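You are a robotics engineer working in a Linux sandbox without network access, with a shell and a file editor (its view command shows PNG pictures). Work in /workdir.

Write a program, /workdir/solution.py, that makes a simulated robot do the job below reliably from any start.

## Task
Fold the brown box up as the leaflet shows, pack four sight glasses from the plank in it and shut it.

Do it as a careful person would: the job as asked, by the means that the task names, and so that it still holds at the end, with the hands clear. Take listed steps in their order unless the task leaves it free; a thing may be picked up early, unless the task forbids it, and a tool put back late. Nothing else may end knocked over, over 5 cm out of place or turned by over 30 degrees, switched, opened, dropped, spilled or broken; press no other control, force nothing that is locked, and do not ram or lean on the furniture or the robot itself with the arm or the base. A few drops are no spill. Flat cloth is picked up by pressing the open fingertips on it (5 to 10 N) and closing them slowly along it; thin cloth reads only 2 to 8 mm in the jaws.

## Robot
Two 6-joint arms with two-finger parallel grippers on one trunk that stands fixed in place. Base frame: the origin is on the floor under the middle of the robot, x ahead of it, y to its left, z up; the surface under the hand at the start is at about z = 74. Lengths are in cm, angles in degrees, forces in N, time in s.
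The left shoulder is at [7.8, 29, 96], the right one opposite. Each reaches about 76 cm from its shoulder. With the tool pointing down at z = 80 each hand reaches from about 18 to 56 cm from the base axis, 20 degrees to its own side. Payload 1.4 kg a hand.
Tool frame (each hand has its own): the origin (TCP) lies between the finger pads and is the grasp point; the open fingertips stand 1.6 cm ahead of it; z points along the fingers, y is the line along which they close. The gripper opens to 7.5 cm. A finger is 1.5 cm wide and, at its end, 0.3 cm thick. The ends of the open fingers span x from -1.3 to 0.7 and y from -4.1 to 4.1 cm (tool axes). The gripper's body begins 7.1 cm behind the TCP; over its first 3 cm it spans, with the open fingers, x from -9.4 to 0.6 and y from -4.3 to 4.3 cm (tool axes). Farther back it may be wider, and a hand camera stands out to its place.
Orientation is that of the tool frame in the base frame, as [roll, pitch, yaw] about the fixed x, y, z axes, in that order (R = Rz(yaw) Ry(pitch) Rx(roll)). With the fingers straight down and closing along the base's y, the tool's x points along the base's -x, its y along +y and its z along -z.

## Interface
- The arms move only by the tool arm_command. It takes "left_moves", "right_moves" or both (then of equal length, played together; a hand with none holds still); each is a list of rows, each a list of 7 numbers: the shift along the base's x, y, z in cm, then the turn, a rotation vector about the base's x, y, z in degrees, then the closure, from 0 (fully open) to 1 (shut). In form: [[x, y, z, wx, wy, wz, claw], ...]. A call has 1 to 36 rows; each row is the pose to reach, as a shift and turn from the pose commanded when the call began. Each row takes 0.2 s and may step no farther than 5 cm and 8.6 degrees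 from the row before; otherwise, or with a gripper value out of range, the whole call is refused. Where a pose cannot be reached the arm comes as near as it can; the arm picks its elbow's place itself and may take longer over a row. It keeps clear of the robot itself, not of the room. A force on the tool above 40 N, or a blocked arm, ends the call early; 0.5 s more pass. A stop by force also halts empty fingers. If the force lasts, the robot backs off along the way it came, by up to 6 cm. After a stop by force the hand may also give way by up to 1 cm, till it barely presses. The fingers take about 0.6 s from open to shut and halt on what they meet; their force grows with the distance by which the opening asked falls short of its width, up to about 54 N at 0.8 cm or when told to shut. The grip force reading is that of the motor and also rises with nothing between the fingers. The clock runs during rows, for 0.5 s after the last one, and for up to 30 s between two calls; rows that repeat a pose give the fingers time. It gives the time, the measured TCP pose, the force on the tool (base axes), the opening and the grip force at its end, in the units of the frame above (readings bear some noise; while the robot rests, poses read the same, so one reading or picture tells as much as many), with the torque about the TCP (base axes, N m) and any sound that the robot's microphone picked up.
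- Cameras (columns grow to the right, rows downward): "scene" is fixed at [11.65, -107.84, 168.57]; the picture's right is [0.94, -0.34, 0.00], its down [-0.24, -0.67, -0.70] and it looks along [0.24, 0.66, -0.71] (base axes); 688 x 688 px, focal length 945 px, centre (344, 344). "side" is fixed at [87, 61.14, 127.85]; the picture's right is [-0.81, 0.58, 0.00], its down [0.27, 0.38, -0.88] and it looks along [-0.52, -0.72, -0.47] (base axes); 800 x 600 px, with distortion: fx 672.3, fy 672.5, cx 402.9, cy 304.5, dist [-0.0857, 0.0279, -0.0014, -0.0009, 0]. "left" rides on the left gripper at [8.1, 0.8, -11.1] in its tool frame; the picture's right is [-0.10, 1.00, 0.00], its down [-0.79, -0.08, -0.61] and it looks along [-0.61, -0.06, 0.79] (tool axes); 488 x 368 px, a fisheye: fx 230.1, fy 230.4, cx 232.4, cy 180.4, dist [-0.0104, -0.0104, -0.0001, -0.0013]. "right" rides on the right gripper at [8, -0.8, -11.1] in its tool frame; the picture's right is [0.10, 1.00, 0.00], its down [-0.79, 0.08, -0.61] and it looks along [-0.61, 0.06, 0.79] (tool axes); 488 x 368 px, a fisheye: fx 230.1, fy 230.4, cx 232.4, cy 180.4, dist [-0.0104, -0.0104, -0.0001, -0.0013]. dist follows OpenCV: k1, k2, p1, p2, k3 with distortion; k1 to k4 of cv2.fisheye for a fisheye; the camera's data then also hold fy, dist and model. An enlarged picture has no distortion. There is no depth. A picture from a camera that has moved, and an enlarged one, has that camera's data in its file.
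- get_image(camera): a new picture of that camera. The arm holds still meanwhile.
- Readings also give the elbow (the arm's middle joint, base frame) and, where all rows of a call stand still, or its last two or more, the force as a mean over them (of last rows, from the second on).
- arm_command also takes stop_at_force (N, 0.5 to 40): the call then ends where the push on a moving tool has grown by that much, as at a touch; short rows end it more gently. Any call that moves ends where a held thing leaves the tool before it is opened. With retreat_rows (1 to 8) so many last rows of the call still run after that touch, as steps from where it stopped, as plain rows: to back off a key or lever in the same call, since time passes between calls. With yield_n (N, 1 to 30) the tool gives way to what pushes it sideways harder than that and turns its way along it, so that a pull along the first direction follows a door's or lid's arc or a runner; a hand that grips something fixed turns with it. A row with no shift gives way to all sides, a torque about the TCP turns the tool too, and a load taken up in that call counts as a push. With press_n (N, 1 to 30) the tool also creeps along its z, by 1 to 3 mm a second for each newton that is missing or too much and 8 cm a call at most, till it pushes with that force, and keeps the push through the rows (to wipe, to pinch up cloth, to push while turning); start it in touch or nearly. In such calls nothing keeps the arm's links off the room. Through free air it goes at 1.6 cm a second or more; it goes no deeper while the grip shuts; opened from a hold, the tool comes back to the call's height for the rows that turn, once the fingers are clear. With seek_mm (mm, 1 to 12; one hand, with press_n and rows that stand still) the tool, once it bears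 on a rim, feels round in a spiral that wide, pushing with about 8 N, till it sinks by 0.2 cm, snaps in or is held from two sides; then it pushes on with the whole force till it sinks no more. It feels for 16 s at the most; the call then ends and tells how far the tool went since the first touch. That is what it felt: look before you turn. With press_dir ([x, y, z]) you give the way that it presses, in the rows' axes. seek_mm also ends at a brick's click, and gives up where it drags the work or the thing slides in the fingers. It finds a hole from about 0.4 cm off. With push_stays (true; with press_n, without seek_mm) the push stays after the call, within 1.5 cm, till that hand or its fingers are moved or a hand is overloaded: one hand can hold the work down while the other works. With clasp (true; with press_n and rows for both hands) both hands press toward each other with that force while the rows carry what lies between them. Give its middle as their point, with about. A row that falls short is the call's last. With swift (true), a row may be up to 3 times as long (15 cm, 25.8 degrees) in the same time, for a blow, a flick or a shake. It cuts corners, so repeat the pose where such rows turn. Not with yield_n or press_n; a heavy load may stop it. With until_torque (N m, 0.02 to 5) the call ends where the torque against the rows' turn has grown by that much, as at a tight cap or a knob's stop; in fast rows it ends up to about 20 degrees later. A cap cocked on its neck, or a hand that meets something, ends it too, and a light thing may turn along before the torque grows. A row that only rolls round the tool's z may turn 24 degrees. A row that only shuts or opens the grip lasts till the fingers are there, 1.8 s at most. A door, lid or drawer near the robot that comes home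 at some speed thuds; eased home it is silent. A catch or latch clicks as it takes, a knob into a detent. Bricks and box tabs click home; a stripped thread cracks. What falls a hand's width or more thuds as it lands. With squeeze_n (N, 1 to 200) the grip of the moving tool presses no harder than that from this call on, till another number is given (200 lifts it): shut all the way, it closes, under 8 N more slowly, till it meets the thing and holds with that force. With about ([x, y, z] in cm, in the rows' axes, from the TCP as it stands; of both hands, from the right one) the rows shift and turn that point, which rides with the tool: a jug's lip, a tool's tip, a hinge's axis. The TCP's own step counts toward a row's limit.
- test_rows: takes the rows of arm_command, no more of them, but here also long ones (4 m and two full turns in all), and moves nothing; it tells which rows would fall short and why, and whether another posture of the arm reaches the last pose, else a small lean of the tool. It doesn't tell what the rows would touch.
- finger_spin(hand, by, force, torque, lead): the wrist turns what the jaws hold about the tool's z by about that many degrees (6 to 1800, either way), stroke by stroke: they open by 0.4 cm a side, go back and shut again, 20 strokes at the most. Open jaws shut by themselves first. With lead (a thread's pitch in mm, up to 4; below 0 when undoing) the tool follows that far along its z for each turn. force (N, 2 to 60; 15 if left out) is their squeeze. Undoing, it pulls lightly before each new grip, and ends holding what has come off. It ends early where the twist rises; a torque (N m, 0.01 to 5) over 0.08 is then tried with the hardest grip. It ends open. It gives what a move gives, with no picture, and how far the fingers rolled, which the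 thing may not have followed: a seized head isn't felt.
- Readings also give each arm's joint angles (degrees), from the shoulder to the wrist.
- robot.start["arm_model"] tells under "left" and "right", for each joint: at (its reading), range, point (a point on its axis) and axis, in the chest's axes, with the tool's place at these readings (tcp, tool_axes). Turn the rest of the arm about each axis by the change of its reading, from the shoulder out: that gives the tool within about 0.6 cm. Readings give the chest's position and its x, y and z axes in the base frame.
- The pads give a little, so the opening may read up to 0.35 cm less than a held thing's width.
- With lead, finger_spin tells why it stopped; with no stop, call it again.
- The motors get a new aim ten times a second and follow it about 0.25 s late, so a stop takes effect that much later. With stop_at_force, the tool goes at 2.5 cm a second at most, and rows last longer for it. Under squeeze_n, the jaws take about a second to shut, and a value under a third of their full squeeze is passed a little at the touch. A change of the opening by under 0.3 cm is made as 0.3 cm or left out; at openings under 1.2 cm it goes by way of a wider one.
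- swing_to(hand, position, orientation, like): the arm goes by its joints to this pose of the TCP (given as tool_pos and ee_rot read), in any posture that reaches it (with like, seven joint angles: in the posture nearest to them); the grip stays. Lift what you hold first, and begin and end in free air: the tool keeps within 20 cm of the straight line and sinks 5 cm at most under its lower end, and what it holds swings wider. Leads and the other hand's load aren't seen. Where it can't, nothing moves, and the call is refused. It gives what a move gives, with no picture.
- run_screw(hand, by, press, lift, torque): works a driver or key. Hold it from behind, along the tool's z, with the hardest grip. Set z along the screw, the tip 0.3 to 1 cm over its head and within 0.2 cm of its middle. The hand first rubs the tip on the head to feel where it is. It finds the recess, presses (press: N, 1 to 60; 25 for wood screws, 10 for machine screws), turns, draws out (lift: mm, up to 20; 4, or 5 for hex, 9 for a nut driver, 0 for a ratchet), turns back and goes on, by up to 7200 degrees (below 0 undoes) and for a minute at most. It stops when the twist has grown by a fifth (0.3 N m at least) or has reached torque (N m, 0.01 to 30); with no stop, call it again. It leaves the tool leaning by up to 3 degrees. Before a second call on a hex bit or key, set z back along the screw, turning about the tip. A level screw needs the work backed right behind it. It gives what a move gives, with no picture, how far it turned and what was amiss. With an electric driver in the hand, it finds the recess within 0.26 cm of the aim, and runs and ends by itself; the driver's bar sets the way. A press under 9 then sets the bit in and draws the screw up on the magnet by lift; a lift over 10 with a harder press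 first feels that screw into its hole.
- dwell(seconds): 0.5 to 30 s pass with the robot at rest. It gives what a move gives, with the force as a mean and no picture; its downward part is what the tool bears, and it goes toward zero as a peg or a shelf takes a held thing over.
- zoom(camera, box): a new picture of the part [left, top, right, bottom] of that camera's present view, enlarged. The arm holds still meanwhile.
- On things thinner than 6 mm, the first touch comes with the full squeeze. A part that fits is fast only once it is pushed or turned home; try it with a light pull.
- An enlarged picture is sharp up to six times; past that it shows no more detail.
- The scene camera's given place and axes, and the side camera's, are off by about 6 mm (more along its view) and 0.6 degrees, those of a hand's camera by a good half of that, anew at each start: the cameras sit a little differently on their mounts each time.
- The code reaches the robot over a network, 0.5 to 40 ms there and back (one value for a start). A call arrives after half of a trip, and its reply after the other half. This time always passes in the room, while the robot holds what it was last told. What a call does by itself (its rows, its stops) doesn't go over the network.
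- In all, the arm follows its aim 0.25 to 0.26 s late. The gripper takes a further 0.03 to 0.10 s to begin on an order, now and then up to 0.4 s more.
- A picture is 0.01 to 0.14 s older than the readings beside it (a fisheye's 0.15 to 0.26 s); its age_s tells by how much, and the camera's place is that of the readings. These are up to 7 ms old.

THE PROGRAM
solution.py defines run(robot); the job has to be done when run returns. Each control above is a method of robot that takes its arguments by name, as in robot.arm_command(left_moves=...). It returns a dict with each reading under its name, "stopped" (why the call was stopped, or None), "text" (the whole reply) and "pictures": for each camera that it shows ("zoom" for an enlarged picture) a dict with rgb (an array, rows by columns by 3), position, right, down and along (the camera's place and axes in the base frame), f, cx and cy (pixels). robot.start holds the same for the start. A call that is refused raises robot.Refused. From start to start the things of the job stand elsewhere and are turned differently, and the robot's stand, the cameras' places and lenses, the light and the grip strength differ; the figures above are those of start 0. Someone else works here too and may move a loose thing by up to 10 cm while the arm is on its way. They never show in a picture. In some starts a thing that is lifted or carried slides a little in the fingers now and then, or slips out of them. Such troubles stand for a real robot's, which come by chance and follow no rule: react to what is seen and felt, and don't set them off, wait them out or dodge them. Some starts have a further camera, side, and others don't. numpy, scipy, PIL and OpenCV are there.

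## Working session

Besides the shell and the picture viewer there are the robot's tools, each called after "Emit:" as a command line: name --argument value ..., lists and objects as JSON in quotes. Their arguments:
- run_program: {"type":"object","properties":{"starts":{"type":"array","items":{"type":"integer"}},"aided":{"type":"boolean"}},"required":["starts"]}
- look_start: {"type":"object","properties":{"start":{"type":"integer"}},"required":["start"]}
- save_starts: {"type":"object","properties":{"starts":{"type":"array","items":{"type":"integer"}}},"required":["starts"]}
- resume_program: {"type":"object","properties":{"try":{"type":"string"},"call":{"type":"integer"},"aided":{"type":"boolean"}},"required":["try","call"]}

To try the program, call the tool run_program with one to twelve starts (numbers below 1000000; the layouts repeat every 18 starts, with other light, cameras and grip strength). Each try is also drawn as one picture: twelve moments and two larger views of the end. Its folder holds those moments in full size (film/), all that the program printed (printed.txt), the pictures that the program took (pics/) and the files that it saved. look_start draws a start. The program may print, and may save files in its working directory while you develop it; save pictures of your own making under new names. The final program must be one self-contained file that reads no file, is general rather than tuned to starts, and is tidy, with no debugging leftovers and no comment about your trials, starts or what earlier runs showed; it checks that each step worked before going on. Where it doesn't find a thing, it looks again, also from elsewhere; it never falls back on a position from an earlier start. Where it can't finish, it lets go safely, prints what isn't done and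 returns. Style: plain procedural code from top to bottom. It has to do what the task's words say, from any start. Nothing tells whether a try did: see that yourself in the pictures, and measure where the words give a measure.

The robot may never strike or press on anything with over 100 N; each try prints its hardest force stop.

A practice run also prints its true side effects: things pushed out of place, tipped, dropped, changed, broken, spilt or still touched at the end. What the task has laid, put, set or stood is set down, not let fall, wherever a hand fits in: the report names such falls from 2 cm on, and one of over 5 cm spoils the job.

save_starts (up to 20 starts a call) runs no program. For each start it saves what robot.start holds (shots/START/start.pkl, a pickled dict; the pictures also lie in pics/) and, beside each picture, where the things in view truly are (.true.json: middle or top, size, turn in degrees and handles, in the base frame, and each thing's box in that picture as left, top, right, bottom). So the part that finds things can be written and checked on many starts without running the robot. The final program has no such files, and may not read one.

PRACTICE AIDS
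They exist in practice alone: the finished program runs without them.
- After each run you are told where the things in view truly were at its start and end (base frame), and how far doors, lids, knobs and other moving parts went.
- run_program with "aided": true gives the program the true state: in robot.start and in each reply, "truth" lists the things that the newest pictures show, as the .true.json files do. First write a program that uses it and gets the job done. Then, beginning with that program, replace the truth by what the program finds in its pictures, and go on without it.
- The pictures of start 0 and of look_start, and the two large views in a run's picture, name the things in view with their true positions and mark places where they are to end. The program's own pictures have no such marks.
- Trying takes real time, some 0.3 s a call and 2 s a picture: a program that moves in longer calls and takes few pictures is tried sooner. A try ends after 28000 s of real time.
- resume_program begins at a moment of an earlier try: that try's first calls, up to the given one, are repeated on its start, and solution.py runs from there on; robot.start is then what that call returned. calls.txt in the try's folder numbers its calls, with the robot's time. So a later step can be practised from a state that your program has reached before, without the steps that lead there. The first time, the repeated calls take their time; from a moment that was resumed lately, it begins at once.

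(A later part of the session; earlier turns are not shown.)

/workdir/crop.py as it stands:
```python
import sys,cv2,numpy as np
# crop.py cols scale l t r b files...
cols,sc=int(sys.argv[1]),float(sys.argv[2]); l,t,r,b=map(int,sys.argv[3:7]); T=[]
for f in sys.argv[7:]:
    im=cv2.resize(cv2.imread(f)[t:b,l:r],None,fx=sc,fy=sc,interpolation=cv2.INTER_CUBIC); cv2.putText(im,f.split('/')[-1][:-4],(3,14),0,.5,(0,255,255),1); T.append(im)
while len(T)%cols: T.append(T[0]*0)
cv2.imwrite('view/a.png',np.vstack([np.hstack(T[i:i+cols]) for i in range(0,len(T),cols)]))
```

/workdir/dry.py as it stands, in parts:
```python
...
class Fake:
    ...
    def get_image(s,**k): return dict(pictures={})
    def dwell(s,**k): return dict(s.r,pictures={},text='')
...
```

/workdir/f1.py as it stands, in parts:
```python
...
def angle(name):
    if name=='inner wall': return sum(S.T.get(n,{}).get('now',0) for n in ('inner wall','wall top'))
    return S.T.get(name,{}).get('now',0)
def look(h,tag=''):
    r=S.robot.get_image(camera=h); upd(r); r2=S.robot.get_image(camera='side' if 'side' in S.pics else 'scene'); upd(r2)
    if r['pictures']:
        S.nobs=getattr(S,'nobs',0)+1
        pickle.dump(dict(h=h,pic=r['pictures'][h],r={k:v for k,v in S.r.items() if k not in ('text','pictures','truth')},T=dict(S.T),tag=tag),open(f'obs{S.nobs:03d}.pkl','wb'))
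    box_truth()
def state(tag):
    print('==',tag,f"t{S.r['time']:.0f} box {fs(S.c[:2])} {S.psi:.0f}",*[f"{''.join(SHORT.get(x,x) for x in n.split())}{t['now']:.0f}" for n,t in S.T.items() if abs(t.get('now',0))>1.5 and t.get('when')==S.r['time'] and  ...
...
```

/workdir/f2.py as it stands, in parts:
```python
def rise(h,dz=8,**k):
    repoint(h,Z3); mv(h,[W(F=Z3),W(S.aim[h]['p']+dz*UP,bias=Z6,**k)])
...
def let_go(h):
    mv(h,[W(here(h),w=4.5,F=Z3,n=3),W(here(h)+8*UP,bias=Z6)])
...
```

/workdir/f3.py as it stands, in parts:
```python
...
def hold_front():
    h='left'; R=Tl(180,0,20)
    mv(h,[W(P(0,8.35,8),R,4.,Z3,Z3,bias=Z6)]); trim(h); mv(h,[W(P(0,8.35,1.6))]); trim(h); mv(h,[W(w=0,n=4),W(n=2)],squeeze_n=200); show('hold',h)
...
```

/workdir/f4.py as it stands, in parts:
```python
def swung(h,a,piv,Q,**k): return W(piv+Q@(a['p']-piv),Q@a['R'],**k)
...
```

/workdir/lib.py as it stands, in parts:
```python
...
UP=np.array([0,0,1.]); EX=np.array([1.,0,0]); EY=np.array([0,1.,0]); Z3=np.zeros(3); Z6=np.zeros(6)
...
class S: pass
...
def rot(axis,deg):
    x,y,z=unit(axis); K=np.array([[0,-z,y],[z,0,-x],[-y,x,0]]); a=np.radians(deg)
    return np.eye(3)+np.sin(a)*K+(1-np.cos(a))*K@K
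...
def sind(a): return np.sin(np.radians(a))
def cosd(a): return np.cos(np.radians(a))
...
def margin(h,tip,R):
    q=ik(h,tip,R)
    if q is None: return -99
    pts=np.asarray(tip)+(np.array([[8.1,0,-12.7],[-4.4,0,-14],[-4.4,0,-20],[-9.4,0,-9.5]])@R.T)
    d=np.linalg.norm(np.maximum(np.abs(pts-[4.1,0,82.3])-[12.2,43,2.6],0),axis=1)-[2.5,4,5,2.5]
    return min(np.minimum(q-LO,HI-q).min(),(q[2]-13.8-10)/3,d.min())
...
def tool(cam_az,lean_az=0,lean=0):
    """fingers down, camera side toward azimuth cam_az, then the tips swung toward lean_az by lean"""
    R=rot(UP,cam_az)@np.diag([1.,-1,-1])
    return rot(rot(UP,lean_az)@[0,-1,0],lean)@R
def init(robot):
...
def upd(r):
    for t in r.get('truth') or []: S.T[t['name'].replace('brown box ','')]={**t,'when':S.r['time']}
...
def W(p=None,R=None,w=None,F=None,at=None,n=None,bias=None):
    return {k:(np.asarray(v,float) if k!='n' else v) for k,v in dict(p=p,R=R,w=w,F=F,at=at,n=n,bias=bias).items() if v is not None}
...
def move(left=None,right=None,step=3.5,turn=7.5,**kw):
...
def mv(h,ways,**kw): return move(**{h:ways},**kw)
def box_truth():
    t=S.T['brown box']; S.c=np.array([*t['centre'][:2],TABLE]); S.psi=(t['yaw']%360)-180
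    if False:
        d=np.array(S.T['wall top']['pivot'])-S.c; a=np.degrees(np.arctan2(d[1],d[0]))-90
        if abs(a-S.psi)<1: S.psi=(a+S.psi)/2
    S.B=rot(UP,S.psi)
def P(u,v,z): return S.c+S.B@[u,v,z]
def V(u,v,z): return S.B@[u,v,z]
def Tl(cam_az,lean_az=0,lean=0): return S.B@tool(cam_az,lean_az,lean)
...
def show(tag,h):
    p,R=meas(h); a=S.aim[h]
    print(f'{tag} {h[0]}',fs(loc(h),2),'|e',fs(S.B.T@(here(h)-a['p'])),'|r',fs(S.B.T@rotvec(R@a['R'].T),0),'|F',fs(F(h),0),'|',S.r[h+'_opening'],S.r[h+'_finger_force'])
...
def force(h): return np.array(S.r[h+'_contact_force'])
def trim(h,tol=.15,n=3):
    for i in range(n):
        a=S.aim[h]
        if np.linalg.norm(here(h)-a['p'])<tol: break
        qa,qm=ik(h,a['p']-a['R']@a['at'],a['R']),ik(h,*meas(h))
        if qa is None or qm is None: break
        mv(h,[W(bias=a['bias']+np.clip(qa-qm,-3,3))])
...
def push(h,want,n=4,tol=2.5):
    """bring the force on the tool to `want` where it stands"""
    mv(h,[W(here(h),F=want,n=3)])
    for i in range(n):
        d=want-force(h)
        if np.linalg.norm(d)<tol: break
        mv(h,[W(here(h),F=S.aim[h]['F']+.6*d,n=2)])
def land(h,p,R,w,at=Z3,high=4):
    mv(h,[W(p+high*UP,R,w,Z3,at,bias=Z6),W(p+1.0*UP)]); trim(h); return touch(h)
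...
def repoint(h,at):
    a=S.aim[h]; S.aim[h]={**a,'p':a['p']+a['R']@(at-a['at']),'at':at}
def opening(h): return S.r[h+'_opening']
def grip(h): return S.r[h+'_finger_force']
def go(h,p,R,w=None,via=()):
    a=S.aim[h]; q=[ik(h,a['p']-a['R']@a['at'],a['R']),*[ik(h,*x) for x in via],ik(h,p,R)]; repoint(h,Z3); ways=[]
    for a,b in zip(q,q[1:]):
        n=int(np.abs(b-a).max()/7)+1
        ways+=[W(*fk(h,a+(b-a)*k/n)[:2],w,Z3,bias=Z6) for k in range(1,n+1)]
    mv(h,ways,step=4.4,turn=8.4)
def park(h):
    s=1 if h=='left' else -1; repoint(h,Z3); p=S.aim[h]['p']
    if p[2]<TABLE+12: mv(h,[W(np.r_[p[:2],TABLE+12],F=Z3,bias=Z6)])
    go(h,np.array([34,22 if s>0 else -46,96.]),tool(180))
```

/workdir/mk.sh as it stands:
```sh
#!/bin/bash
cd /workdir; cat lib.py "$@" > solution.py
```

View /workdir/runs/069_start15/film.png

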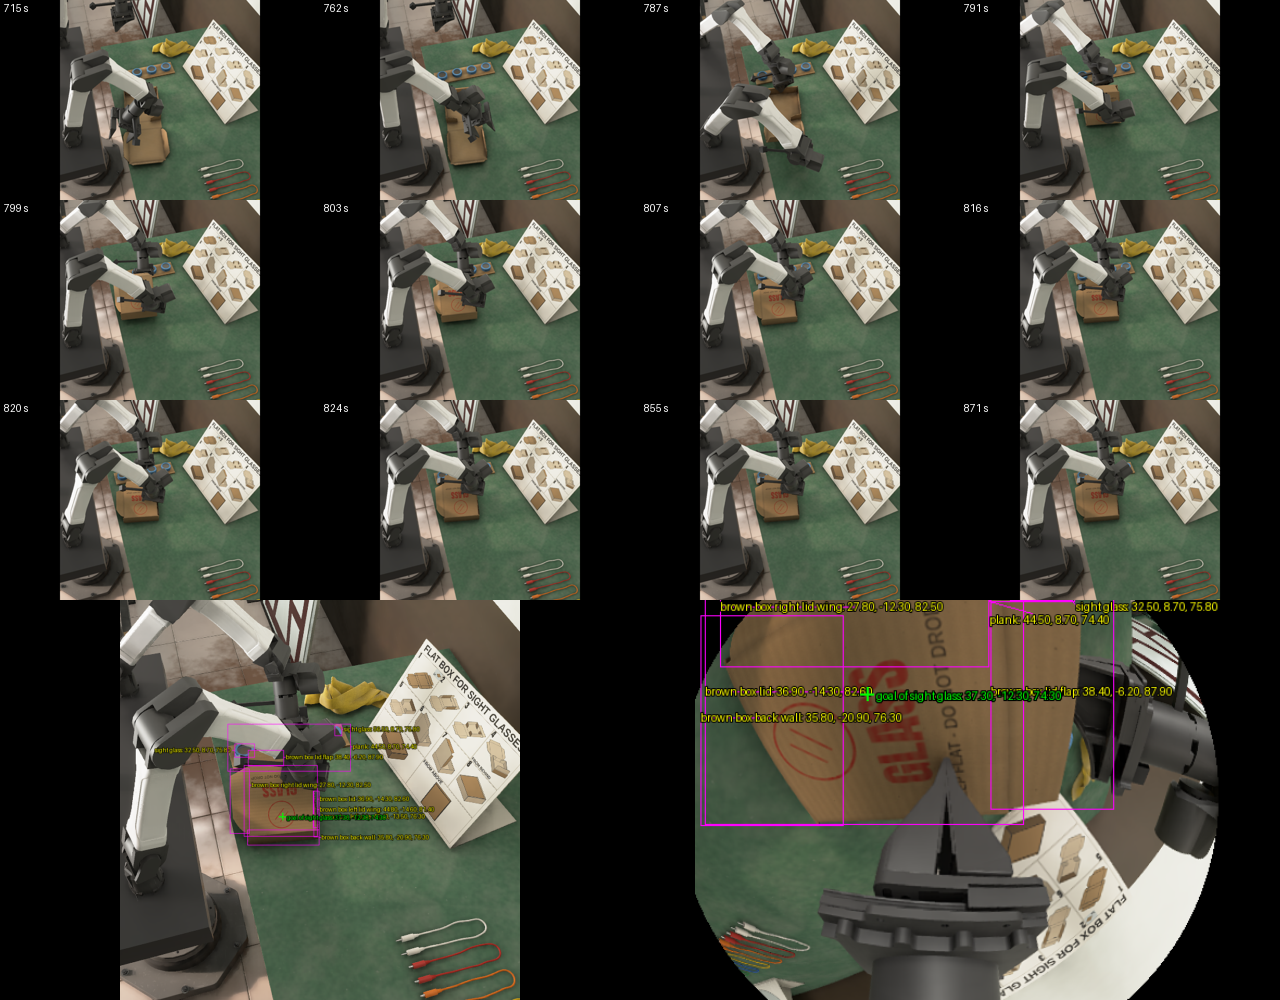

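```bash
cd /workdir; ls runs/069_start15 runs/069_start15/pics | head -150 | tr '\n' ' '
```

```text
runs/069_start15: calls.txt film film.png log2.pkl obs001.pkl pics printed.txt resume.pkl solution.py  runs/069_start15/pics: 844_side.json 844_side.png 845_scene.json 845_scene.png 846_right.json 846_right.png 847_side.json 847_side.png 863_side.json 863_side.png 864_scene.json 864_scene.png 865_left.json 865_left.png 867_side.json 867_side.png 868_scene.json 868_scene.png 869_left.json 869_left.png 871_side.json 871_side.png 872_scene.json 872_scene.png 873_left.json 873_left.png 875_side.json 875_side.png 876_scene.json 876_scene.png 877_left.json 877_left.png 884_side.json 884_side.png 885_scene.json 885_scene.png 886_left.json 886_left.png 888_side.json 888_side.png 889_scene.json 889_scene.png 890_left.json 890_left.png 893_side.json 893_side.png 894_scene.json 894_scene.png 895_left.json 895_left.png 898_side.json 898_side.png 899_scene.json 899_scene.png 900_left.json 900_left.png 903_side.json 903_side.png 904_scene.json 904_scene.png 905_left.json 905_left.png 908_side.json 908_side.png 909_scene.json 909_scene.png 910_left.json 910_left.png 919_side.json 919_side.png 920_scene.json 920_scene.png 921_left.json 921_left.png 924_side.json 924_side.png 925_scene.json 925_scene.png 926_left.json 926_left.png 929_side.json 929_side.png 930_scene.json 930_scene.png 931_left.json 931_left.png 933_side.json 933_side.png 934_scene.json 934_scene.png 935_left.json 935_left.png 938_side.json 938_side.png 939_scene.json 939_scene.png 940_left.json 940_left.png 942_side.json 942_side.png 943_scene.json 943_scene.png 944_left.json 944_left.png 946_side.json 946_side.png 947_scene.json 947_scene.png 948_left.json 948_left.png 950_side.json 950_side.png 951_scene.json 951_scene.png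 952_left.json 952_left.png 954_side.json 954_side.png 955_scene.json 955_scene.png 956_left.json 956_left.png 
```

```bash
cd /workdir; P=runs/069_start15/pics; python3 - <<'E'
from PIL import Image
im=Image.open('/workdir/runs/069_start15/pics/875_side.png'); print(im.size)
E
python3 crop.py 4 1.3 280 230 530 480 $P/871_side.png $P/875_side.png $P/884_side.png $P/888_side.png $P/893_side.png $P/898_side.png $P/903_side.png $P/908_side.png $P/919_side.png $P/929_side.png $P/938_side.png $P/954_side.png
```

```text
(800, 600)
```

View /workdir/view/a.png

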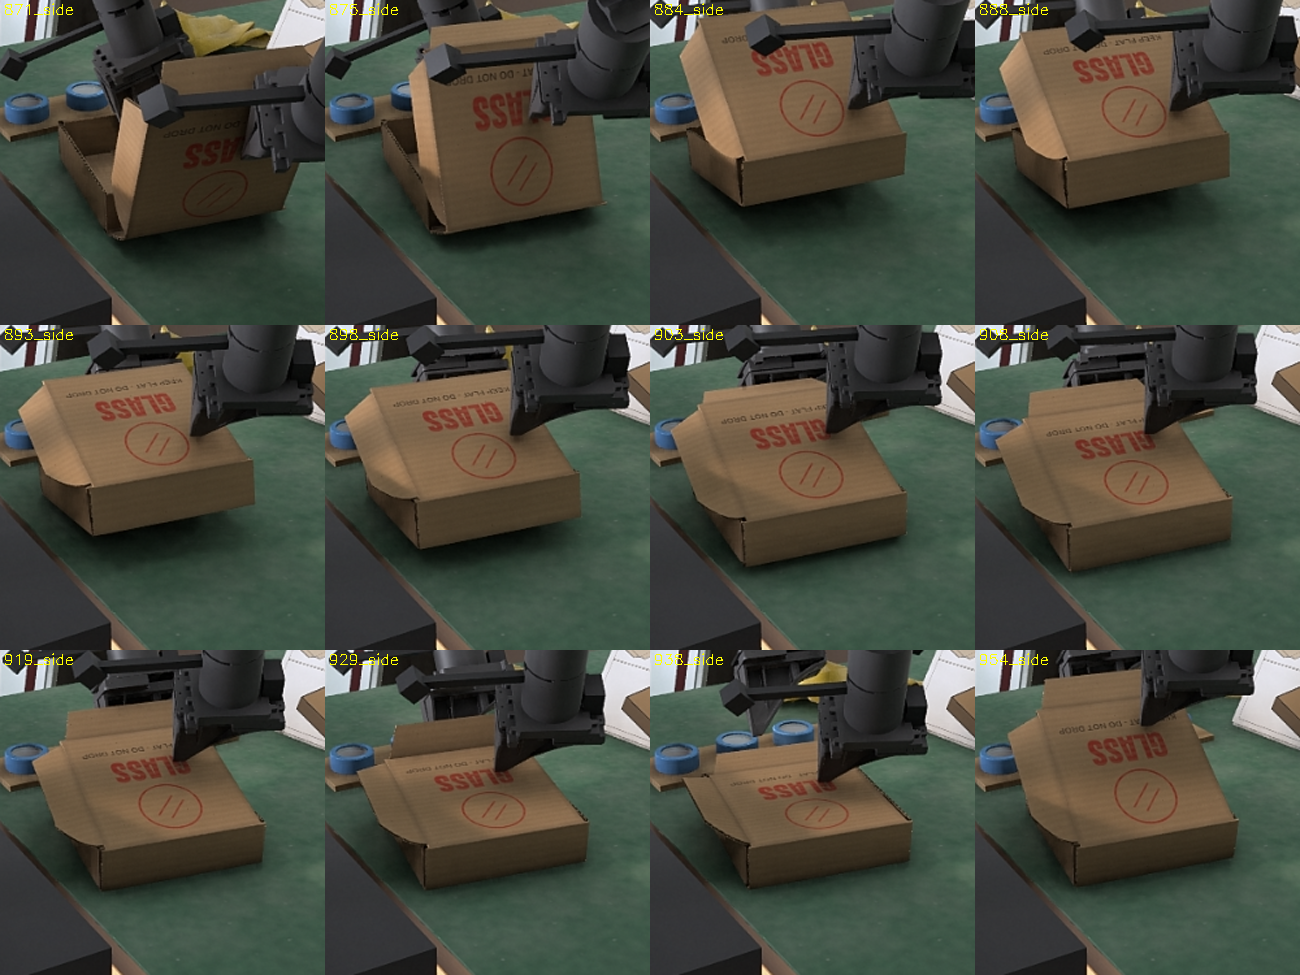

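```bash
cd /workdir
cat runs/068_start15/printed.txt | head -30
```

```text
 68:6.29/0/23 86:5.65/0/24 98:5.09/0/25 111:4.36/0/22 123:3.43/0/19 132:2.54/1/15 139:2.06/1/17 142:2.08/2/19 88:1.9/0/22
 r -6.30 -21.94 -0.06 |e -2.8 -0.0 0.1 |r 0 6 -0 |F -4 -0 22 | 1.9 0.1
== flattened t740 box 38.9 -13.1 -8 NLw78 Lt54 FLw54
 62:6.26/0/21 78:5.71/0/17 91:5.09/0/9 102:4.33/0/18 115:3.53/0/16 131:2.54/0/18 140:2.22/0/19 156:1.9/0/27 168:1.98/3/27
 r 3.09 -21.78 -0.45 |e -0.9 0.2 -0.5 |r 0 1 -0 |F -4 3 27 | 1.98 3.1
== flattened t762 box 38.1 -12.9 -9 NLw78 Lt54 FLw87
```

```bash
cd /workdir; cat > f5.py <<'E'
def flatten(name,u,v,out,cam,N=22,d=4.5):
    h='right'; o=V(cosd(out),sind(out),0); side=-np.sign(Tl(cam)[:,1]@o)
    def inner(w): return np.array([0,side*w/2,0])
    def more(): return S.aim[h]['F']+.7*(N-force(h)[2])*UP
    go(h,P(u,v,9),Tl(cam,out,10),7.5); land(h,P(u,v,.3)-d*o,Tl(cam,out,10),7.5,at=inner(7.5),high=5); push(h,N*UP); txt=''
    for i,part in enumerate((((6.4,19),(5.3,30)),((4.1,36),(3.2,36)),((2.6,31),(2.1,19),(2.0,5)))):
        f=more()+(3*o if i==0 else 0)
        mv(h,[W(R=Tl(cam,out,t),w=w,F=f,at=inner(w),n=2) for w,t in part],squeeze_n=30); upd(S.robot.get_image(camera='side')); txt+=f' {angle(name):.0f}:{opening(h)}/{grip(h):.0f}/{force(h)[2]:.0f}'
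        if S.r['stopped']: break
    print(txt); show('',h)
    mv(h,[W(R=Tl(cam,out,30),w=3.,at=inner(3.),F=8*UP,n=2),W(w=7.5,at=inner(7.5),n=4),W(S.aim[h]['p']+7*UP,F=Z3)],squeeze_n=200); repoint(h,Z3); look(h,'wing'); state('flattened')
def staple(s):
    h='right'; R=Tl(270,90,36); side=-np.sign(R[:,1]@V(s,0,0)); r=3.9
    def way(a,w,z=1.5): return W(P(s*(8.25-r*sind(a)),-8.33-r*cosd(a)-1.3,z),R,w,Z3,np.array([0,side*w/2,0]))
    go(h,P(s*8,-12,8),R,7.5); mv(h,[way(55,7.5,7)]); trim(h)
    mv(h,[way(55,7.5),way(90,7.),way(115,6.),way(140,4.5)],step=1.); hinges('swept')
    mv(h,[W(P(s*8.1,-5.9,1.5),w=0,at=Z3,n=5),W(n=2)],squeeze_n=15); hinges('stapled'); show('',h)
    mv(h,[{**way(140,4.5),'n':4},way(115,6.),way(90,7.),way(70,7.5),way(70,7.5,8)],step=1.5,squeeze_n=200); repoint(h,Z3); hinges('free')
def hinges(tag):
    for cam in ('side','scene'): upd(S.robot.get_image(camera=cam))
    c=(S.c,S.psi,S.B); box_truth(); state(tag); S.c,S.psi,S.B=c
def lidpoint(beta,tl,s,off=.25):
    a=beta+tl; return P(0,-8.68-4.37*cosd(beta)-s*cosd(a)-off*sind(a),.15+4.37*sind(beta)+s*sind(a)-off*cosd(a))
def raise_lid():
    h='right'; a=dict(S.aim['left']); piv=P(0,8.8,0); R=Tl(165,75,45); du=V(2,0,0)
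    def pitch(b): return swung('left',a,piv,rot(V(1,0,0),-b))
    go(h,P(2,-37,10),R,0); mv('left',[pitch(13)],turn=3); mv(h,[W(P(2,-34,3.))]); trim(h); mv(h,[W(P(2,-24.5,3.))],step=1.5); hinges('under')
    move(right=[W(du+lidpoint(g,0,12),n=3) for g in (16,22,28)],left=[{**pitch(b),'n':3} for b in (9,4,0)]); hinges('28')
    mv(h,[W(du+lidpoint(g,0,s)) for g,s in ((40,10),(55,7))],step=1.5); hinges('55')
    mv(h,[W(du+lidpoint(g,l,s),R) for g,l,s in ((70,0,4),(85,0,3),(90,8,4))],step=1.5); hinges('up'); show('',h)
def shut():
    h='right'; du=V(2,0,0)
    mv('left',[W(w=3,n=3),W(P(0,8.4,6.5)),W(P(-2,12,7),Tl(180,270,55),0),W(P(-2,9.3,3.6))]); trim('left')
    for l,s in ((25,5),(40,6),(55,7.5),(68,9.5),(77,10)):
        mv(h,[W(du+lidpoint(90,l,s),Tl(165,75,45-l/4))],step=.7); trim(h,n=1); hinges(f'L{l}')
    show('',h)
def tuck_in():
    h='right'; du=V(2,0,0)
    mv('left',[W(P(-2,11.5,4)),W(P(-2,11.3,6.))]); trim('left'); mv('left',[W(P(-2,7.2,6.))],step=.5); trim('left',n=1); hinges('guided'); show('','left')
    mv(h,[W(du+lidpoint(90,83,10.3))],step=.4); trim(h,n=1); hinges(f'L83'); show('',h)
    mv('left',[W(P(-2,11,6)),W(P(-2,13,7))],step=1); hinges('left off')
    mv(h,[W(du+lidpoint(90,90,11.6))],step=.4); push(h,10*UP,2); hinges('pressed'); show('',h)
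    rise(h,6); hinges('free')
    for i in range(2): S.r=S.robot.dwell(seconds=15); hinges('later')
E
cat > e1.py <<'E'
def run(robot):
    init(robot); look('right'); S.quiet=S.quiet[:7]
    flatten('right lid wing',-7.78,-22,180,270)
    flatten('lid flap',0,-29.35,270,180)
    hold_front(); staple(1); staple(-1)
    raise_lid(); shut(); tuck_in()
E
./mk.sh f1.py f2.py f3.py f4.py f5.py e1.py; python3 dry.py 069
```

```text
069
```

Emit:
resume_program --try "068_start15" --call 775 --aided true

```text
start 15: the program ran to its end; ended at 924 s after 151 calls; force stops 1, the hardest at 44 N; side effects: sg box front is still touched; sg box inner is still touched; sg box is still touched; picture: runs/070_start15/film.png
truly, at the start (base frame, cm): brown box middle [43.7, -16.9, 74.1], turned -174.0 degrees; sight glass middle [48.5, 8.7, 75.8], turned 80.0 degrees; brown box inside top [43.7, -17.1, 74.3], turned -174.0 degrees; sight glass middle [32.5, 8.7, 75.8], turned 0.0 degrees; sight glass middle [56.5, 8.7, 75.8], turned 120.0 degrees; sight glass middle [40.5, 8.7, 75.8], turned 40.0 degrees; plank middle [44.5, 8.7, 74.4], turned -90.0 degrees; brown box right side middle [33.4, -18.0, 74.1], turned to 0.0 degrees (shut 90.0, open 0.0); brown box right front ear middle [32.3, -7.0, 74.1], turned to -0.0 degrees (shut 90.0, open 0.0); brown box inner wall middle [42.1, -1.3, 74.1], turned to 0.0 degrees (shut 90.0, open 0.0); brown box wall top middle [42.3, -3.7, 74.1], turned to -0.0 degrees (shut 90.0, open 0.0); brown box front wall middle [42.6, -6.2, 74.1], turned to -0.0 degrees (shut 90.0, open 0.0); brown box right back ear middle [34.5, -28.7, 74.1], turned to 0.0 degrees (shut 90.0, open 0.0); brown box back wall middle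 [44.8, -27.7, 74.1], turned to -0.0 degrees (shut 90.0, open 0.0); brown box left front ear middle [52.8, -4.9, 74.1], turned to -0.0 degrees (shut 90.0, open 0.0); duster middle [64.8, 21.9, 76.0], its own corners [[53.0, 22.4, 74.1], [65.1, 27.8, 74.1], [76.0, 13.9, 76.5], [72.8, 23.3, 75.8]], 21% lying open
truly, at the end (base frame, cm): brown box middle [38.4, -8.8, 84.3], turned -179.0 degrees; sight glass middle [48.5, 8.7, 75.8], turned 80.0 degrees; brown box inside top [38.4, -8.8, 84.6], turned -179.0 degrees; sight glass middle [32.5, 8.7, 75.8], turned 0.0 degrees; sight glass middle [56.5, 8.7, 75.8], turned 120.0 degrees; sight glass middle [40.5, 8.7, 75.8], turned 40.0 degrees; brown box wall top middle [38.4, 0.3, 81.8], turned to 52.3 degrees (shut 90.0, open 0.0); brown box front wall middle [38.6, -1.1, 79.9], turned to 90.6 degrees (shut 90.0, open 0.0); brown box left back ear middle [43.8, -13.2, 92.1], turned to 88.3 degrees (shut 90.0, open 0.0); brown box back wall middle [38.0, -14.5, 92.5], turned to 58.3 degrees (shut 90.0, open 0.0); brown box left side middle [46.5, -7.2, 86.4], turned to 88.6 degrees (shut 90.0, open 0.0); brown box right side middle [30.1, -7.4, 85.4], turned to 88.6 degrees (shut 90.0, open 0.0); plank middle [44.5, 8.7, 74.4], turned -90.0 degrees; brown box right back ear middle [32.2, -13.3, 91.4], turned to 87.8 degrees (shut 90.0, open 0.0); brown box lid middle [37.5, -6.9, 98.5], turned to 48.5 degrees (shut 90.0, open 0.0); brown box right lid wing middle [29.9, -5.9, 96.8], turned to 89.1 degrees (shut 90.0, open 0.0)
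truly, parts that move: brown box right side turns from 90 (shut) to 0 (open) degrees: 0 at the start, 0 to 88.9 on the way, 88.6 at the end; brown box right front ear turns from 90 (shut) to 0 (open) degrees: -0 at the start, -0 to 89.9 on the way, 89.9 at the end; brown box inner wall turns from 90 (shut) to 0 (open) degrees: 0 at the start, 0 to 123.9 on the way, 123.5 at the end; brown box wall top turns from 90 (shut) to 0 (open) degrees: -0 at the start, -0 to 86.6 on the way, 52.3 at the end; brown box front wall turns from 90 (shut) to 0 (open) degrees: -0 at the start, -0 to 90.7 on the way, 90.6 at the end; brown box right back ear turns from 90 (shut) to 0 (open) degrees: 0 at the start, 0 to 149.6 on the way, 87.8 at the end; brown box back wall turns from 90 (shut) to 0 (open) degrees: -0 at the start, -0.1 to 90.6 on the way, 58.3 at the end; brown box left front ear turns from 90 (shut) to 0 (open) degrees: -0 at the start, -0 to 90 on the way, 89.6 at the end
 96:5.16/0/25 132:3.12/0/23 172:2.09/1/18
 r -3.46 -21.87 0.01 |e -0.1 0.1 0.1 |r 1 1 1 |F -0 -1 18 | 2.09 0.7
== flattened t783 box 38.0 -12.9 -9 FLw87 Lt54 FbE80 NLw89 NbE85
 94:5.26/0/20 129:3.16/0/18 172:1.93/0/22
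 r 0.25 -25.20 0.05 |e 0.1 -0.1 -0.1 |r -1 -1 -2 |F 2 -1 22 | 1.93 0.0
== flattened t805 box 38.0 -12.9 -9 FLw87 Lt90 FbE80 NLw89 NbE85
hold l -0.08 8.39 1.46 |e -0.1 0.0 -0.1 |r -0 -0 1 |F 4 -3 -0 | 0.85 53.5
== swept t824 box 37.8 -12.5 -10 FLw87 FbE133 NbE85
== stapled t826 box 37.9 -12.5 -10 FbE168 NbE85
 r 8.13 -5.56 1.70 |e 0.0 0.3 0.2 |r 1 0 1 |F -4 -0 1 | 1.58 0.1
== free t830 box 37.9 -12.5 -10 FLw87 FbE88
== swept t836 box 37.9 -12.5 -10 FbE88 NLw89 NbE120 tilt 1
== stapled t838 box 37.8 -12.5 -10 FbE88 NLw89 NbE150 tilt 1
 r -7.86 -5.58 1.82 |e 0.2 0.3 0.3 |r 1 -1 -0 |F 2 -1 -1 | 1.82 0.0
== free t841 box 38.0 -12.5 -10 NLw89 NbE87 tilt 1
== under t853 box 38.3 -10.8 -9 FLw87 Lt89 tilt 9
== 28 t856 box 38.3 -11.8 -10 FLw87 L15 Lt89 NLw89 tilt 1
== 55 t858 box 38.1 -11.8 -10 FLw87 L49 Lt89 bW20 NLw89 tilt 1
== up t860 box 38.2 -11.1 -10 FLw87 L87 Lt89 FbE97 bW23 NLw89 tilt 1
 r 1.83 -8.77 8.45 |e -0.2 -0.4 -0.1 |r -0 -2 0 |F 3 -11 2 | 0.0 35.0
== L25 t867 box 35.6 -10.8 -21 FLw87 L45 FbE88 bW6 NbE87 tilt 54
== L40 t869 box 35.6 -10.8 -21 FLw87 FbE88 bW8 NbE87 tilt 54
== L55 t872 box 36.1 -10.1 -20 FLw87 FbE88 bW21 NbE87 tilt 58
== L68 t874 box 36.4 -9.0 -20 FLw87 FbE88 bW55 NbE87 tilt 65
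== L77 t876 box 36.4 -8.3 -21 FLw87 FbE89 bW83 NbE89 tilt 69
 r 1.02 1.72 7.64 |e -1.0 0.7 0.6 |r 2 2 1 |F -5 -19 28 | 0.0 34.9
== guided t882 box 37.6 -9.7 4 L36 Lt128 FbE90 bW91 NbE90 tilt 58
 l -3.19 9.23 3.32 |e -1.2 2.0 -2.7 |r 10 5 3 |F -12 28 -21 | 1.07 53.0
STOP 3 (right limit == L83 t883 box 37.5 -9.6 4 L38 Lt124 FbE90 bW89 NbE90 tilt 57
 r 4.40 -0.41 6.50 |e 0.0 0.0 0.0 |r 0 0 0 |F -2 -9 7 | 0.0 34.9
== left off t885 box 38.4 -7.5 1 L46 Lt90 FbE89 bW87 NbE89 tilt 41
== pressed t891 box 38.4 -8.6 0 L48 FbE88 bW58 NLw89 NbE88 tilt 36
 r 3.56 -5.12 -0.02 |e -0.3 -2.7 -1.6 |r -8 0 -2 |F -1 -0 4 | 0.0 35.3
== free t893 box 38.3 -8.7 1 L48 FbE88 bW58 NbE88 tilt 44
== later t908 box 38.4 -8.8 1 L48 FbE88 bW58 NLw89 NbE88 tilt 44
== later t924 box 38.4 -8.8 1 L48 FbE88 bW58 NLw89 NbE88 tilt 44
```

```bash
cd /workdir
grep -n "get_image" runs/070_start15/calls.txt | tail -42 | cut -c1-60 | tr '\n' ';' | cut -c1-1500; ls runs/070_start15/pics | grep side.png | tr '\n' ' '
```

```text
839:839 826.4 s get_image;840:840 826.5 s get_image;842:842 829.6 s get_image;843:843 829.7 s get_image;848:848 836.0 s get_image;849:849 836.1 s get_image;851:851 838.0 s get_image;852:852 838.1 s get_image;854:854 841.2 s get_image;855:855 841.3 s get_image;863:863 853.1 s get_image;864:864 853.1 s get_image;866:866 855.5 s get_image;867:867 855.5 s get_image;869:869 857.6 s get_image;870:870 857.6 s get_image;872:872 859.6 s get_image;873:873 859.6 s get_image;880:880 867.3 s get_image;881:881 867.4 s get_image;884:884 869.2 s get_image;885:885 869.3 s get_image;888:888 871.5 s get_image;889:889 871.5 s get_image;892:892 873.8 s get_image;893:893 873.8 s get_image;896:896 875.7 s get_image;897:897 875.7 s get_image;904:904 882.0 s get_image;905:905 882.1 s get_image;907:907 883.2 s get_image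;908:908 883.2 s get_image;910:910 885.2 s get_image;911:911 885.2 s get_image;916:916 891.3 s get_image;917:917 891.3 s get_image;919:919 892.7 s get_image;920:920 892.7 s get_image;922:922 908.2 s get_image;923:923 908.3 s get_image;925:925 923.8 s get_image;926:926 923.9 s get_image;
845_side.png 848_side.png 865_side.png 867_side.png 869_side.png 872_side.png 887_side.png 889_side.png 892_side.png 895_side.png 907_side.png 910_side.png 913_side.png 919_side.png 922_side.png 925_side.png 934_side.png 937_side.png 940_side.png 943_side.png 951_side.png 955_side.png 959_side.png 963_side.png 967_side.png 975_side.png 978_side.png 981_side.png 987_side.png 990_side.png 993_side.png 996_side.png 
```

```bash
cd /workdir; P=runs/070_start15/pics; python3 crop.py 3 1.7 280 230 530 480 $P/925_side.png $P/934_side.png $P/937_side.png $P/940_side.png $P/943_side.png $P/951_side.png
```

```text
(no output)
```

View /workdir/view/a.png

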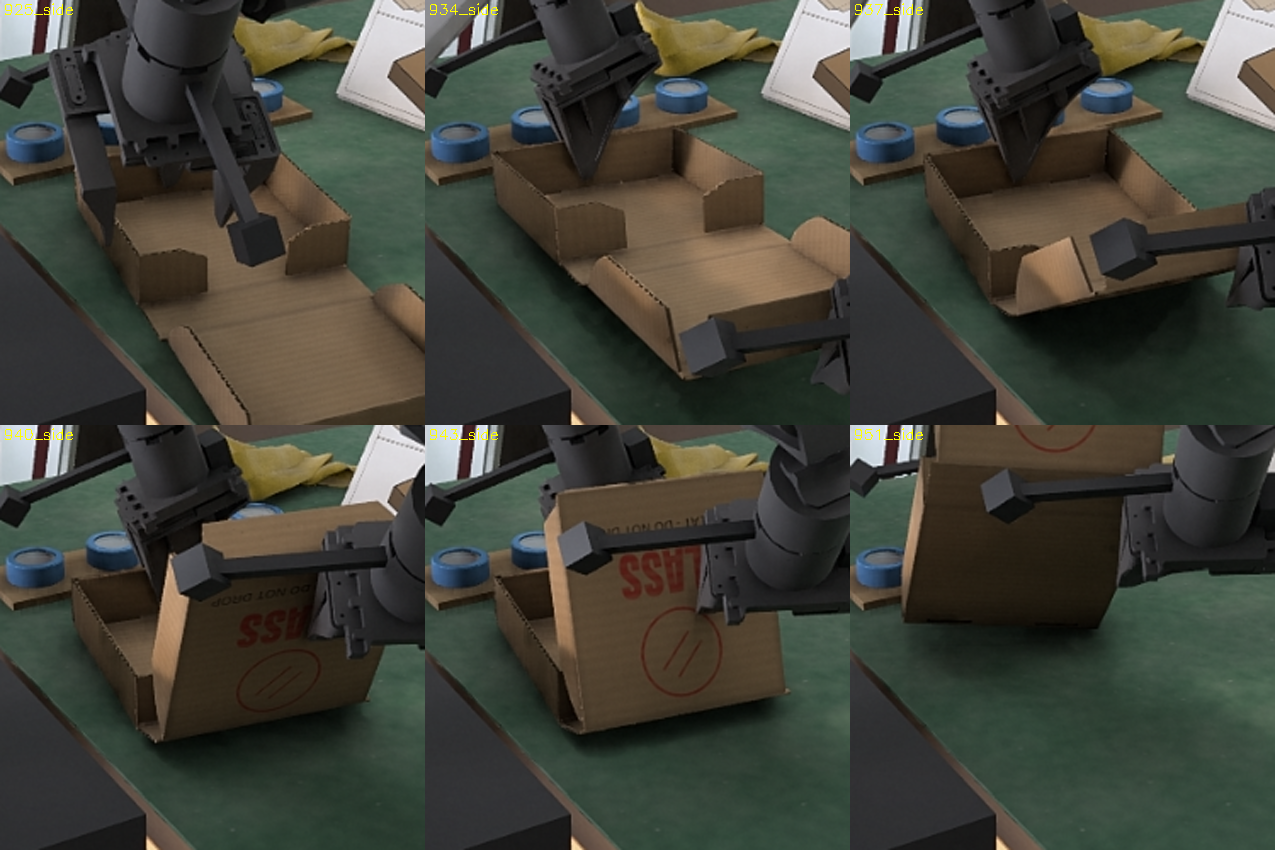

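```bash
cd /workdir; tail -22 runs/064_start15/solution.py | cut -c1-330; cat runs/064_start15/printed.txt | head -12; sed -n 850,862p runs/070_start15/calls.txt | cut -c1-100
```

```text
def staple(s,th,fr,back=0,more=0):
    o,d,n=fr; U=V(s,0,0); rho=np.interp(th,[100,150],[30,0]); y=sind(rho)*U+cosd(rho)*n
    B=2.4*(cosd(th)*U+sind(th)*n)+.15*(sind(th)*U-cosd(th)*n); w=(B@n+.15)/cosd(rho)
    return flappose(s,-rho,fr,.7,back,B-y*w/2,w=w+more)
def wing2(s,fr,top=125):
    h='right'; a=flappose(s,0,fr,back=7); go(h,a['p'],a['R'],6.); trim(h); mv(h,[flappose(s,0,fr)],step=1.5); trim(h)
    mv(h,[W(w=0,n=4),W(n=2)],squeeze_n=25); show('wing',h)
    mv(h,[flappose(s,f,fr) for f in np.linspace(0,top,9)[1:]],turn=6); peek('rolled'); show('',h)
    mv(h,[flappose(s,f,fr) for f in (100,85,68)]); mv(h,[W(w=2.5,n=3),flappose(s,68,fr,back=8)]); peek('let')
    mv(h,[flappose(s,20,fr,1,8),staple(s,60,fr,8,3.5)]); trim(h); mv(h,[staple(s,60,fr,0,3.5)],step=1.5); trim(h); peek('astride')
    for ths in ((60,75,90),(105,120),(135,150)):
        mv(h,[{**staple(s,t,fr),'n':2} for t in ths],squeeze_n=20); peek(ths[-1]); show('',h)
    mv(h,[{**staple(s,170,fr),'w':0,'n':3},W(n=4)],squeeze_n=40); peek('flat'); show('',h)
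    mv(h,[{**staple(s,140,fr,0,1.5),'n':2},{**staple(s,90,fr,0,2.5),'n':3},staple(s,90,fr,8,2.5)]); peek('free')
def run(robot):
    init(robot); upd(robot.get_image(camera='side')); box_truth(); S.aim['left']['w']=0.
    mv('right',[W(P(9,0,9)),W(P(9,-14,12),w=4.)]); let_go('left'); park('left'); look('right'); state('start')
    pitch_back(); mv('right',[W(P(2,-4,20),Tl(270,90,10))]); go('right',P(4,-22,23),Tl(250,60,30)); look('right'); state('lid')
    h='left'; R=Tl(180,0,32)
    go(h,P(-1,8.3,9),R,4.); trim(h); mv(h,[W(P(-1,8.3,1.6))]); trim(h); mv(h,[W(w=0,n=4),W(n=2)],squeeze_n=200); show('hold',h)
    carry(h,(41,-12),-53); tip_tray(20); trim(h); fr=frame(20,40); look('right'); state('tipped'); setbox(np.array([41,-12]),-53); f2=lidframe(); print(fr,f2)
    wing2(1,fr if 'Fake' in str(robot) else f2)
== start t524 box 37.1 -17.8 0 NS89 FS89 NbE86 FbE80
hold r 8.16 -0.15 1.59 |e -0.1 -0.1 -0.0 |r -1 0 0 |F -2 -1 0 | 0.22 52.9
pitched r 8.21 -9.68 9.04 |e -0.0 -0.3 0.1 |r -0 2 -1 |F -2 -3 11 | 0.22 52.3
== pitched t538 box 36.5 -21.6 -18 NfE90 IW96 fW89 WT82 FfE90 FS89 NbE88 FbE88 bW74 tilt 74
== back t542 box 39.7 -13.6 -16 NfE90 IW96 fW89 WT82 FfE90 NS89 FS91 NbE86 FbE79 bW7 tilt 1
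== lid t547 box 39.7 -13.6 -16 FS91 NbE86 FbE80 bW9 L-2
hold l -1.01 8.25 1.57 |e -0.0 -0.0 -0.0 |r 0 0 -0 |F -0 -1 2 | 0.86 46.0
== tipped t562 box 41.7 -11.2 -54 NfE90 IW99 fW90 WT81 FfE90 NS89 FS91 NbE86 FbE80 tilt 18
(array([ 33.21, -17.87,  83.9 ]), array([-0.4 , -0.3 ,  0.87]), array([0.69, 0.52, 0.5 ])) (array([ 36.1, -26. ,  74.8]), array([-0.79, -0.59,  0.15]), array([0.12, 0.09, 0.99]))
UNREACH right 3 5 -0.4 run:418 wing2:402
STOP 4 (right limit wing r 18.72 -29.77 4.63 |e -0.4 0.0 -0.7 |r -1 0 1 |F -0 1 0 | 0.0 1.3
UNREACH right 24 25 -52.0 run:418 wing2:404
850 838.0 s arm_command
851 838.0 s get_image
852 838.1 s get_image
853 841.2 s arm_command
854 841.2 s get_image
855 841.3 s get_image
856 846.3 s arm_command
857 847.8 s arm_command
858 848.9 s arm_command
859 849.7 s arm_command
860 850.4 s arm_command
861 851.1 s arm_command
862 853.0 s arm_command
```

```bash
cd /workdir; grep -n -A12 "def pitch_back" runs/064_start15/solution.py | cut -c1-330
```

```text
384:def pitch_back(top=85):
385-    h='right'; R=Tl(270,270,15); s,v=1,0
386-    go(h,P(s*8.25,v,9),R,4.); trim(h); mv(h,[W(P(s*8.25,v,1.6))]); trim(h); mv(h,[W(w=0,n=4),W(n=3)],squeeze_n=200); show('hold',h)
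387-    carry(h,(39,-14),-15); a=dict(S.aim[h]); piv=P(0,-8.68,.15)
388-    mv(h,[swung(h,a,piv,rot(V(1,0,0),b),F=3*UP) for b in range(10,top+1,15)],turn=6); show('pitched',h); peek('pitched')
389-    mv(h,[swung(h,a,piv,rot(V(1,0,0),b),F=Z3) for b in list(range(top-15,0,-15))+[0]],turn=7); peek('back')
390-    let_go(h)
391-def frame(pitch,beta):
392-    Q=rot(V(1,0,0),-pitch); piv=P(0,8.8,0); d=Q@V(0,-cosd(beta),sind(beta))
393-    return piv+Q@(P(0,-8.68,.15)-piv)+4.37*d,d,np.cross(d,V(1,0,0))
394-def flappose(s,f,fr,r=2.2,back=0,shift=Z3,**k):
395-    o,d,n=fr; e=s*cosd(f)*V(1,0,0)+sind(f)*n
396-    return W(o+V(s*7.78,0,0)+(12.3+back)*d+r*e+shift,np.c_[-e,np.cross(d,e),-d],**k)
```

```bash
cd /workdir; python3 - <<'E'
s=open('f5.py').read()
i=s.index('def raise_lid')
s=s[:i]+'''def pitch_back(top=88):
    h='right'; R=Tl(270,270,15); s,v=1,0
    go(h,P(s*8.25,v,9),R,4.); trim(h); mv(h,[W(P(s*8.25,v,1.6))]); trim(h); mv(h,[W(w=0,n=4),W(n=3)],squeeze_n=200); show('hold',h)
    a=dict(S.aim[h]); piv=P(0,-8.68,.15)
    mv(h,[swung(h,a,piv,rot(V(1,0,0),b),F=2*UP) for b in np.linspace(0,top,7)[1:]],turn=6); show('pitched',h); hinges('pitched')
    mv(h,[swung(h,a,piv,rot(V(1,0,0),b),F=Z3) for b in np.linspace(top,0,7)[1:]],turn=7); let_go(h); look(h,'pitched'); state('back')
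def radial(h,p): return np.degrees(np.arctan2(p[1]-(30 if h=='left' else -30),p[0]-6))
def pack(g,spot):
    h='left'; a=radial(h,g); lean=25; R=tool(a+180,a,lean); g=np.r_[g[:2],75.35]
    go(h,g+8*UP,R,7.5); mv(h,[W(g+3*UP)]); trim(h); mv(h,[W(g)],step=1.5); trim(h,n=1); mv(h,[W(w=0,n=4),W(n=2)],squeeze_n=25); o=opening(h)
    mv(h,[W(g+9*UP)]); p=P(*spot,.85); R=Tl(90,270,lean)
    go(h,p+9*UP,R); mv(h,[W(p+3*UP)]); trim(h); mv(h,[W(p)],step=1); print('glass',o,opening(h),end=' '); show('',h)
    mv(h,[W(w=6.1,n=3),W(p+9*UP)])
def raise_lid():
    h='right'; R=Tl(165,75,55); u=2
    go('left',P(-2,12,8),Tl(180,270,50),0); mv('left',[W(P(-2,11,3.8))]); trim('left'); mv('left',[W(P(-2,9.1,3.8))],step=1); trim('left')
    go(h,P(u,-35,8),R,0); mv(h,[W(P(u,-33,1.2))]); trim(h); mv(h,[W(P(u,-27.5,1.2))],step=1.5); hinges('under')
    mv(h,[W(P(u,-27,6)),W(P(u,-23,10))],step=1.5); hinges('35')
    mv(h,[W(P(u,-15,9))],step=1.5); hinges('55')
    mv(h,[W(P(u,-11,7.5),Tl(165,75,45)),W(P(u,-8.9,7.5))],step=1); trim(h,n=1); hinges('up'); show('',h)
def shut():
    h='right'; du=V(2,0,0)
    for l,s in ((20,4),(40,5.5),(55,7.5),(68,9.5),(77,10)):
        mv(h,[W(du+lidpoint(90,l,s),Tl(165,75,45-l/4))],step=.7); trim(h,n=1); hinges(f'L{l}')
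    show('',h)
'''+s[s.index('def tuck_in'):]
open('f5.py','w').write(s)
E
cat > e1.py <<'E'
def run(robot):
    init(robot); look('right'); S.quiet=S.quiet[:7]; S.aim['left']['w']=0.
    let_go('left'); park('left'); look('right'); pitch_back(); park('right')
    for x,spot in ((32.5,(3.3,-3.4)),(40.5,(-3.3,-3.4)),(48.5,(3.3,3.1)),(56.5,(-3.3,3.1))): pack(np.array([x,8.7]),spot)
    look('left'); state('packed')
    raise_lid(); shut(); tuck_in()
E
./mk.sh f1.py f2.py f3.py f4.py f5.py e1.py; python3 dry.py 069
```

```text
Traceback (most recent call last):
  File "/workdir/dry.py", line 25, in <module>
    with contextlib.redirect_stdout(o): runpy.run_path('/workdir/solution.py')['run'](Fake(n))
                                        ~~~~~~~~~~~~~~~~~~~~~~~~~~~~~~~~~~~~~~~~~~~~~^^^^^^^^^
  File "/workdir/solution.py", line 501, in run
    for x,spot in ((32.5,(3.3,-3.4)),(40.5,(-3.3,-3.4)),(48.5,(3.3,3.1)),(56.5,(-3.3,3.1))): pack(np.array([x,8.7]),spot)
                                                                                             ~~~~^^^^^^^^^^^^^^^^^^^^^^^^
  File "/workdir/solution.py", line 476, in pack
    go(h,p+9*UP,R); mv(h,[W(p+3*UP)]); trim(h); mv(h,[W(p)],step=1); print('glass',o,opening(h),end=' '); show('',h)
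    ~~^^^^^^^^^^^^
  File "/workdir/solution.py", line 221, in go
    n=int(np.abs(b-a).max()/7)+1
                 ~^~
TypeError: unsupported operand type(s) for -: 'NoneType' and 'float'
```

```bash
cd /workdir; python3 - <<'E'
s=open('f5.py').read()
s=s.replace("h='left'; a=radial(h,g); lean=25; R=tool(a+180,a,lean); g=np.r_[g[:2],75.35]",
"""h='left'; g=np.r_[g[:2],75.35]; p=P(*spot,.85); a,b=radial(h,g),radial(h,p)
    lean=next(l for l in range(10,60,3) if min(margin(h,x+z*UP,tool(c+180,c,l)) for x,c in ((g,a),(p,b)) for z in (0,9))>2); R=tool(a+180,a,lean); print(lean,end=' ')""")
s=s.replace("p=P(*spot,.85); R=Tl(90,270,lean)","R=tool(b+180,b,lean)")
open('f5.py','w').write(s)
E
./mk.sh f1.py f2.py f3.py f4.py f5.py e1.py; python3 dry.py 069
```

```text
069
   UNREACH left 5 6 -7.3 run:501 let_go:301
   UNREACH left 0 4 -2.5 run:501 park:227 go:223
```

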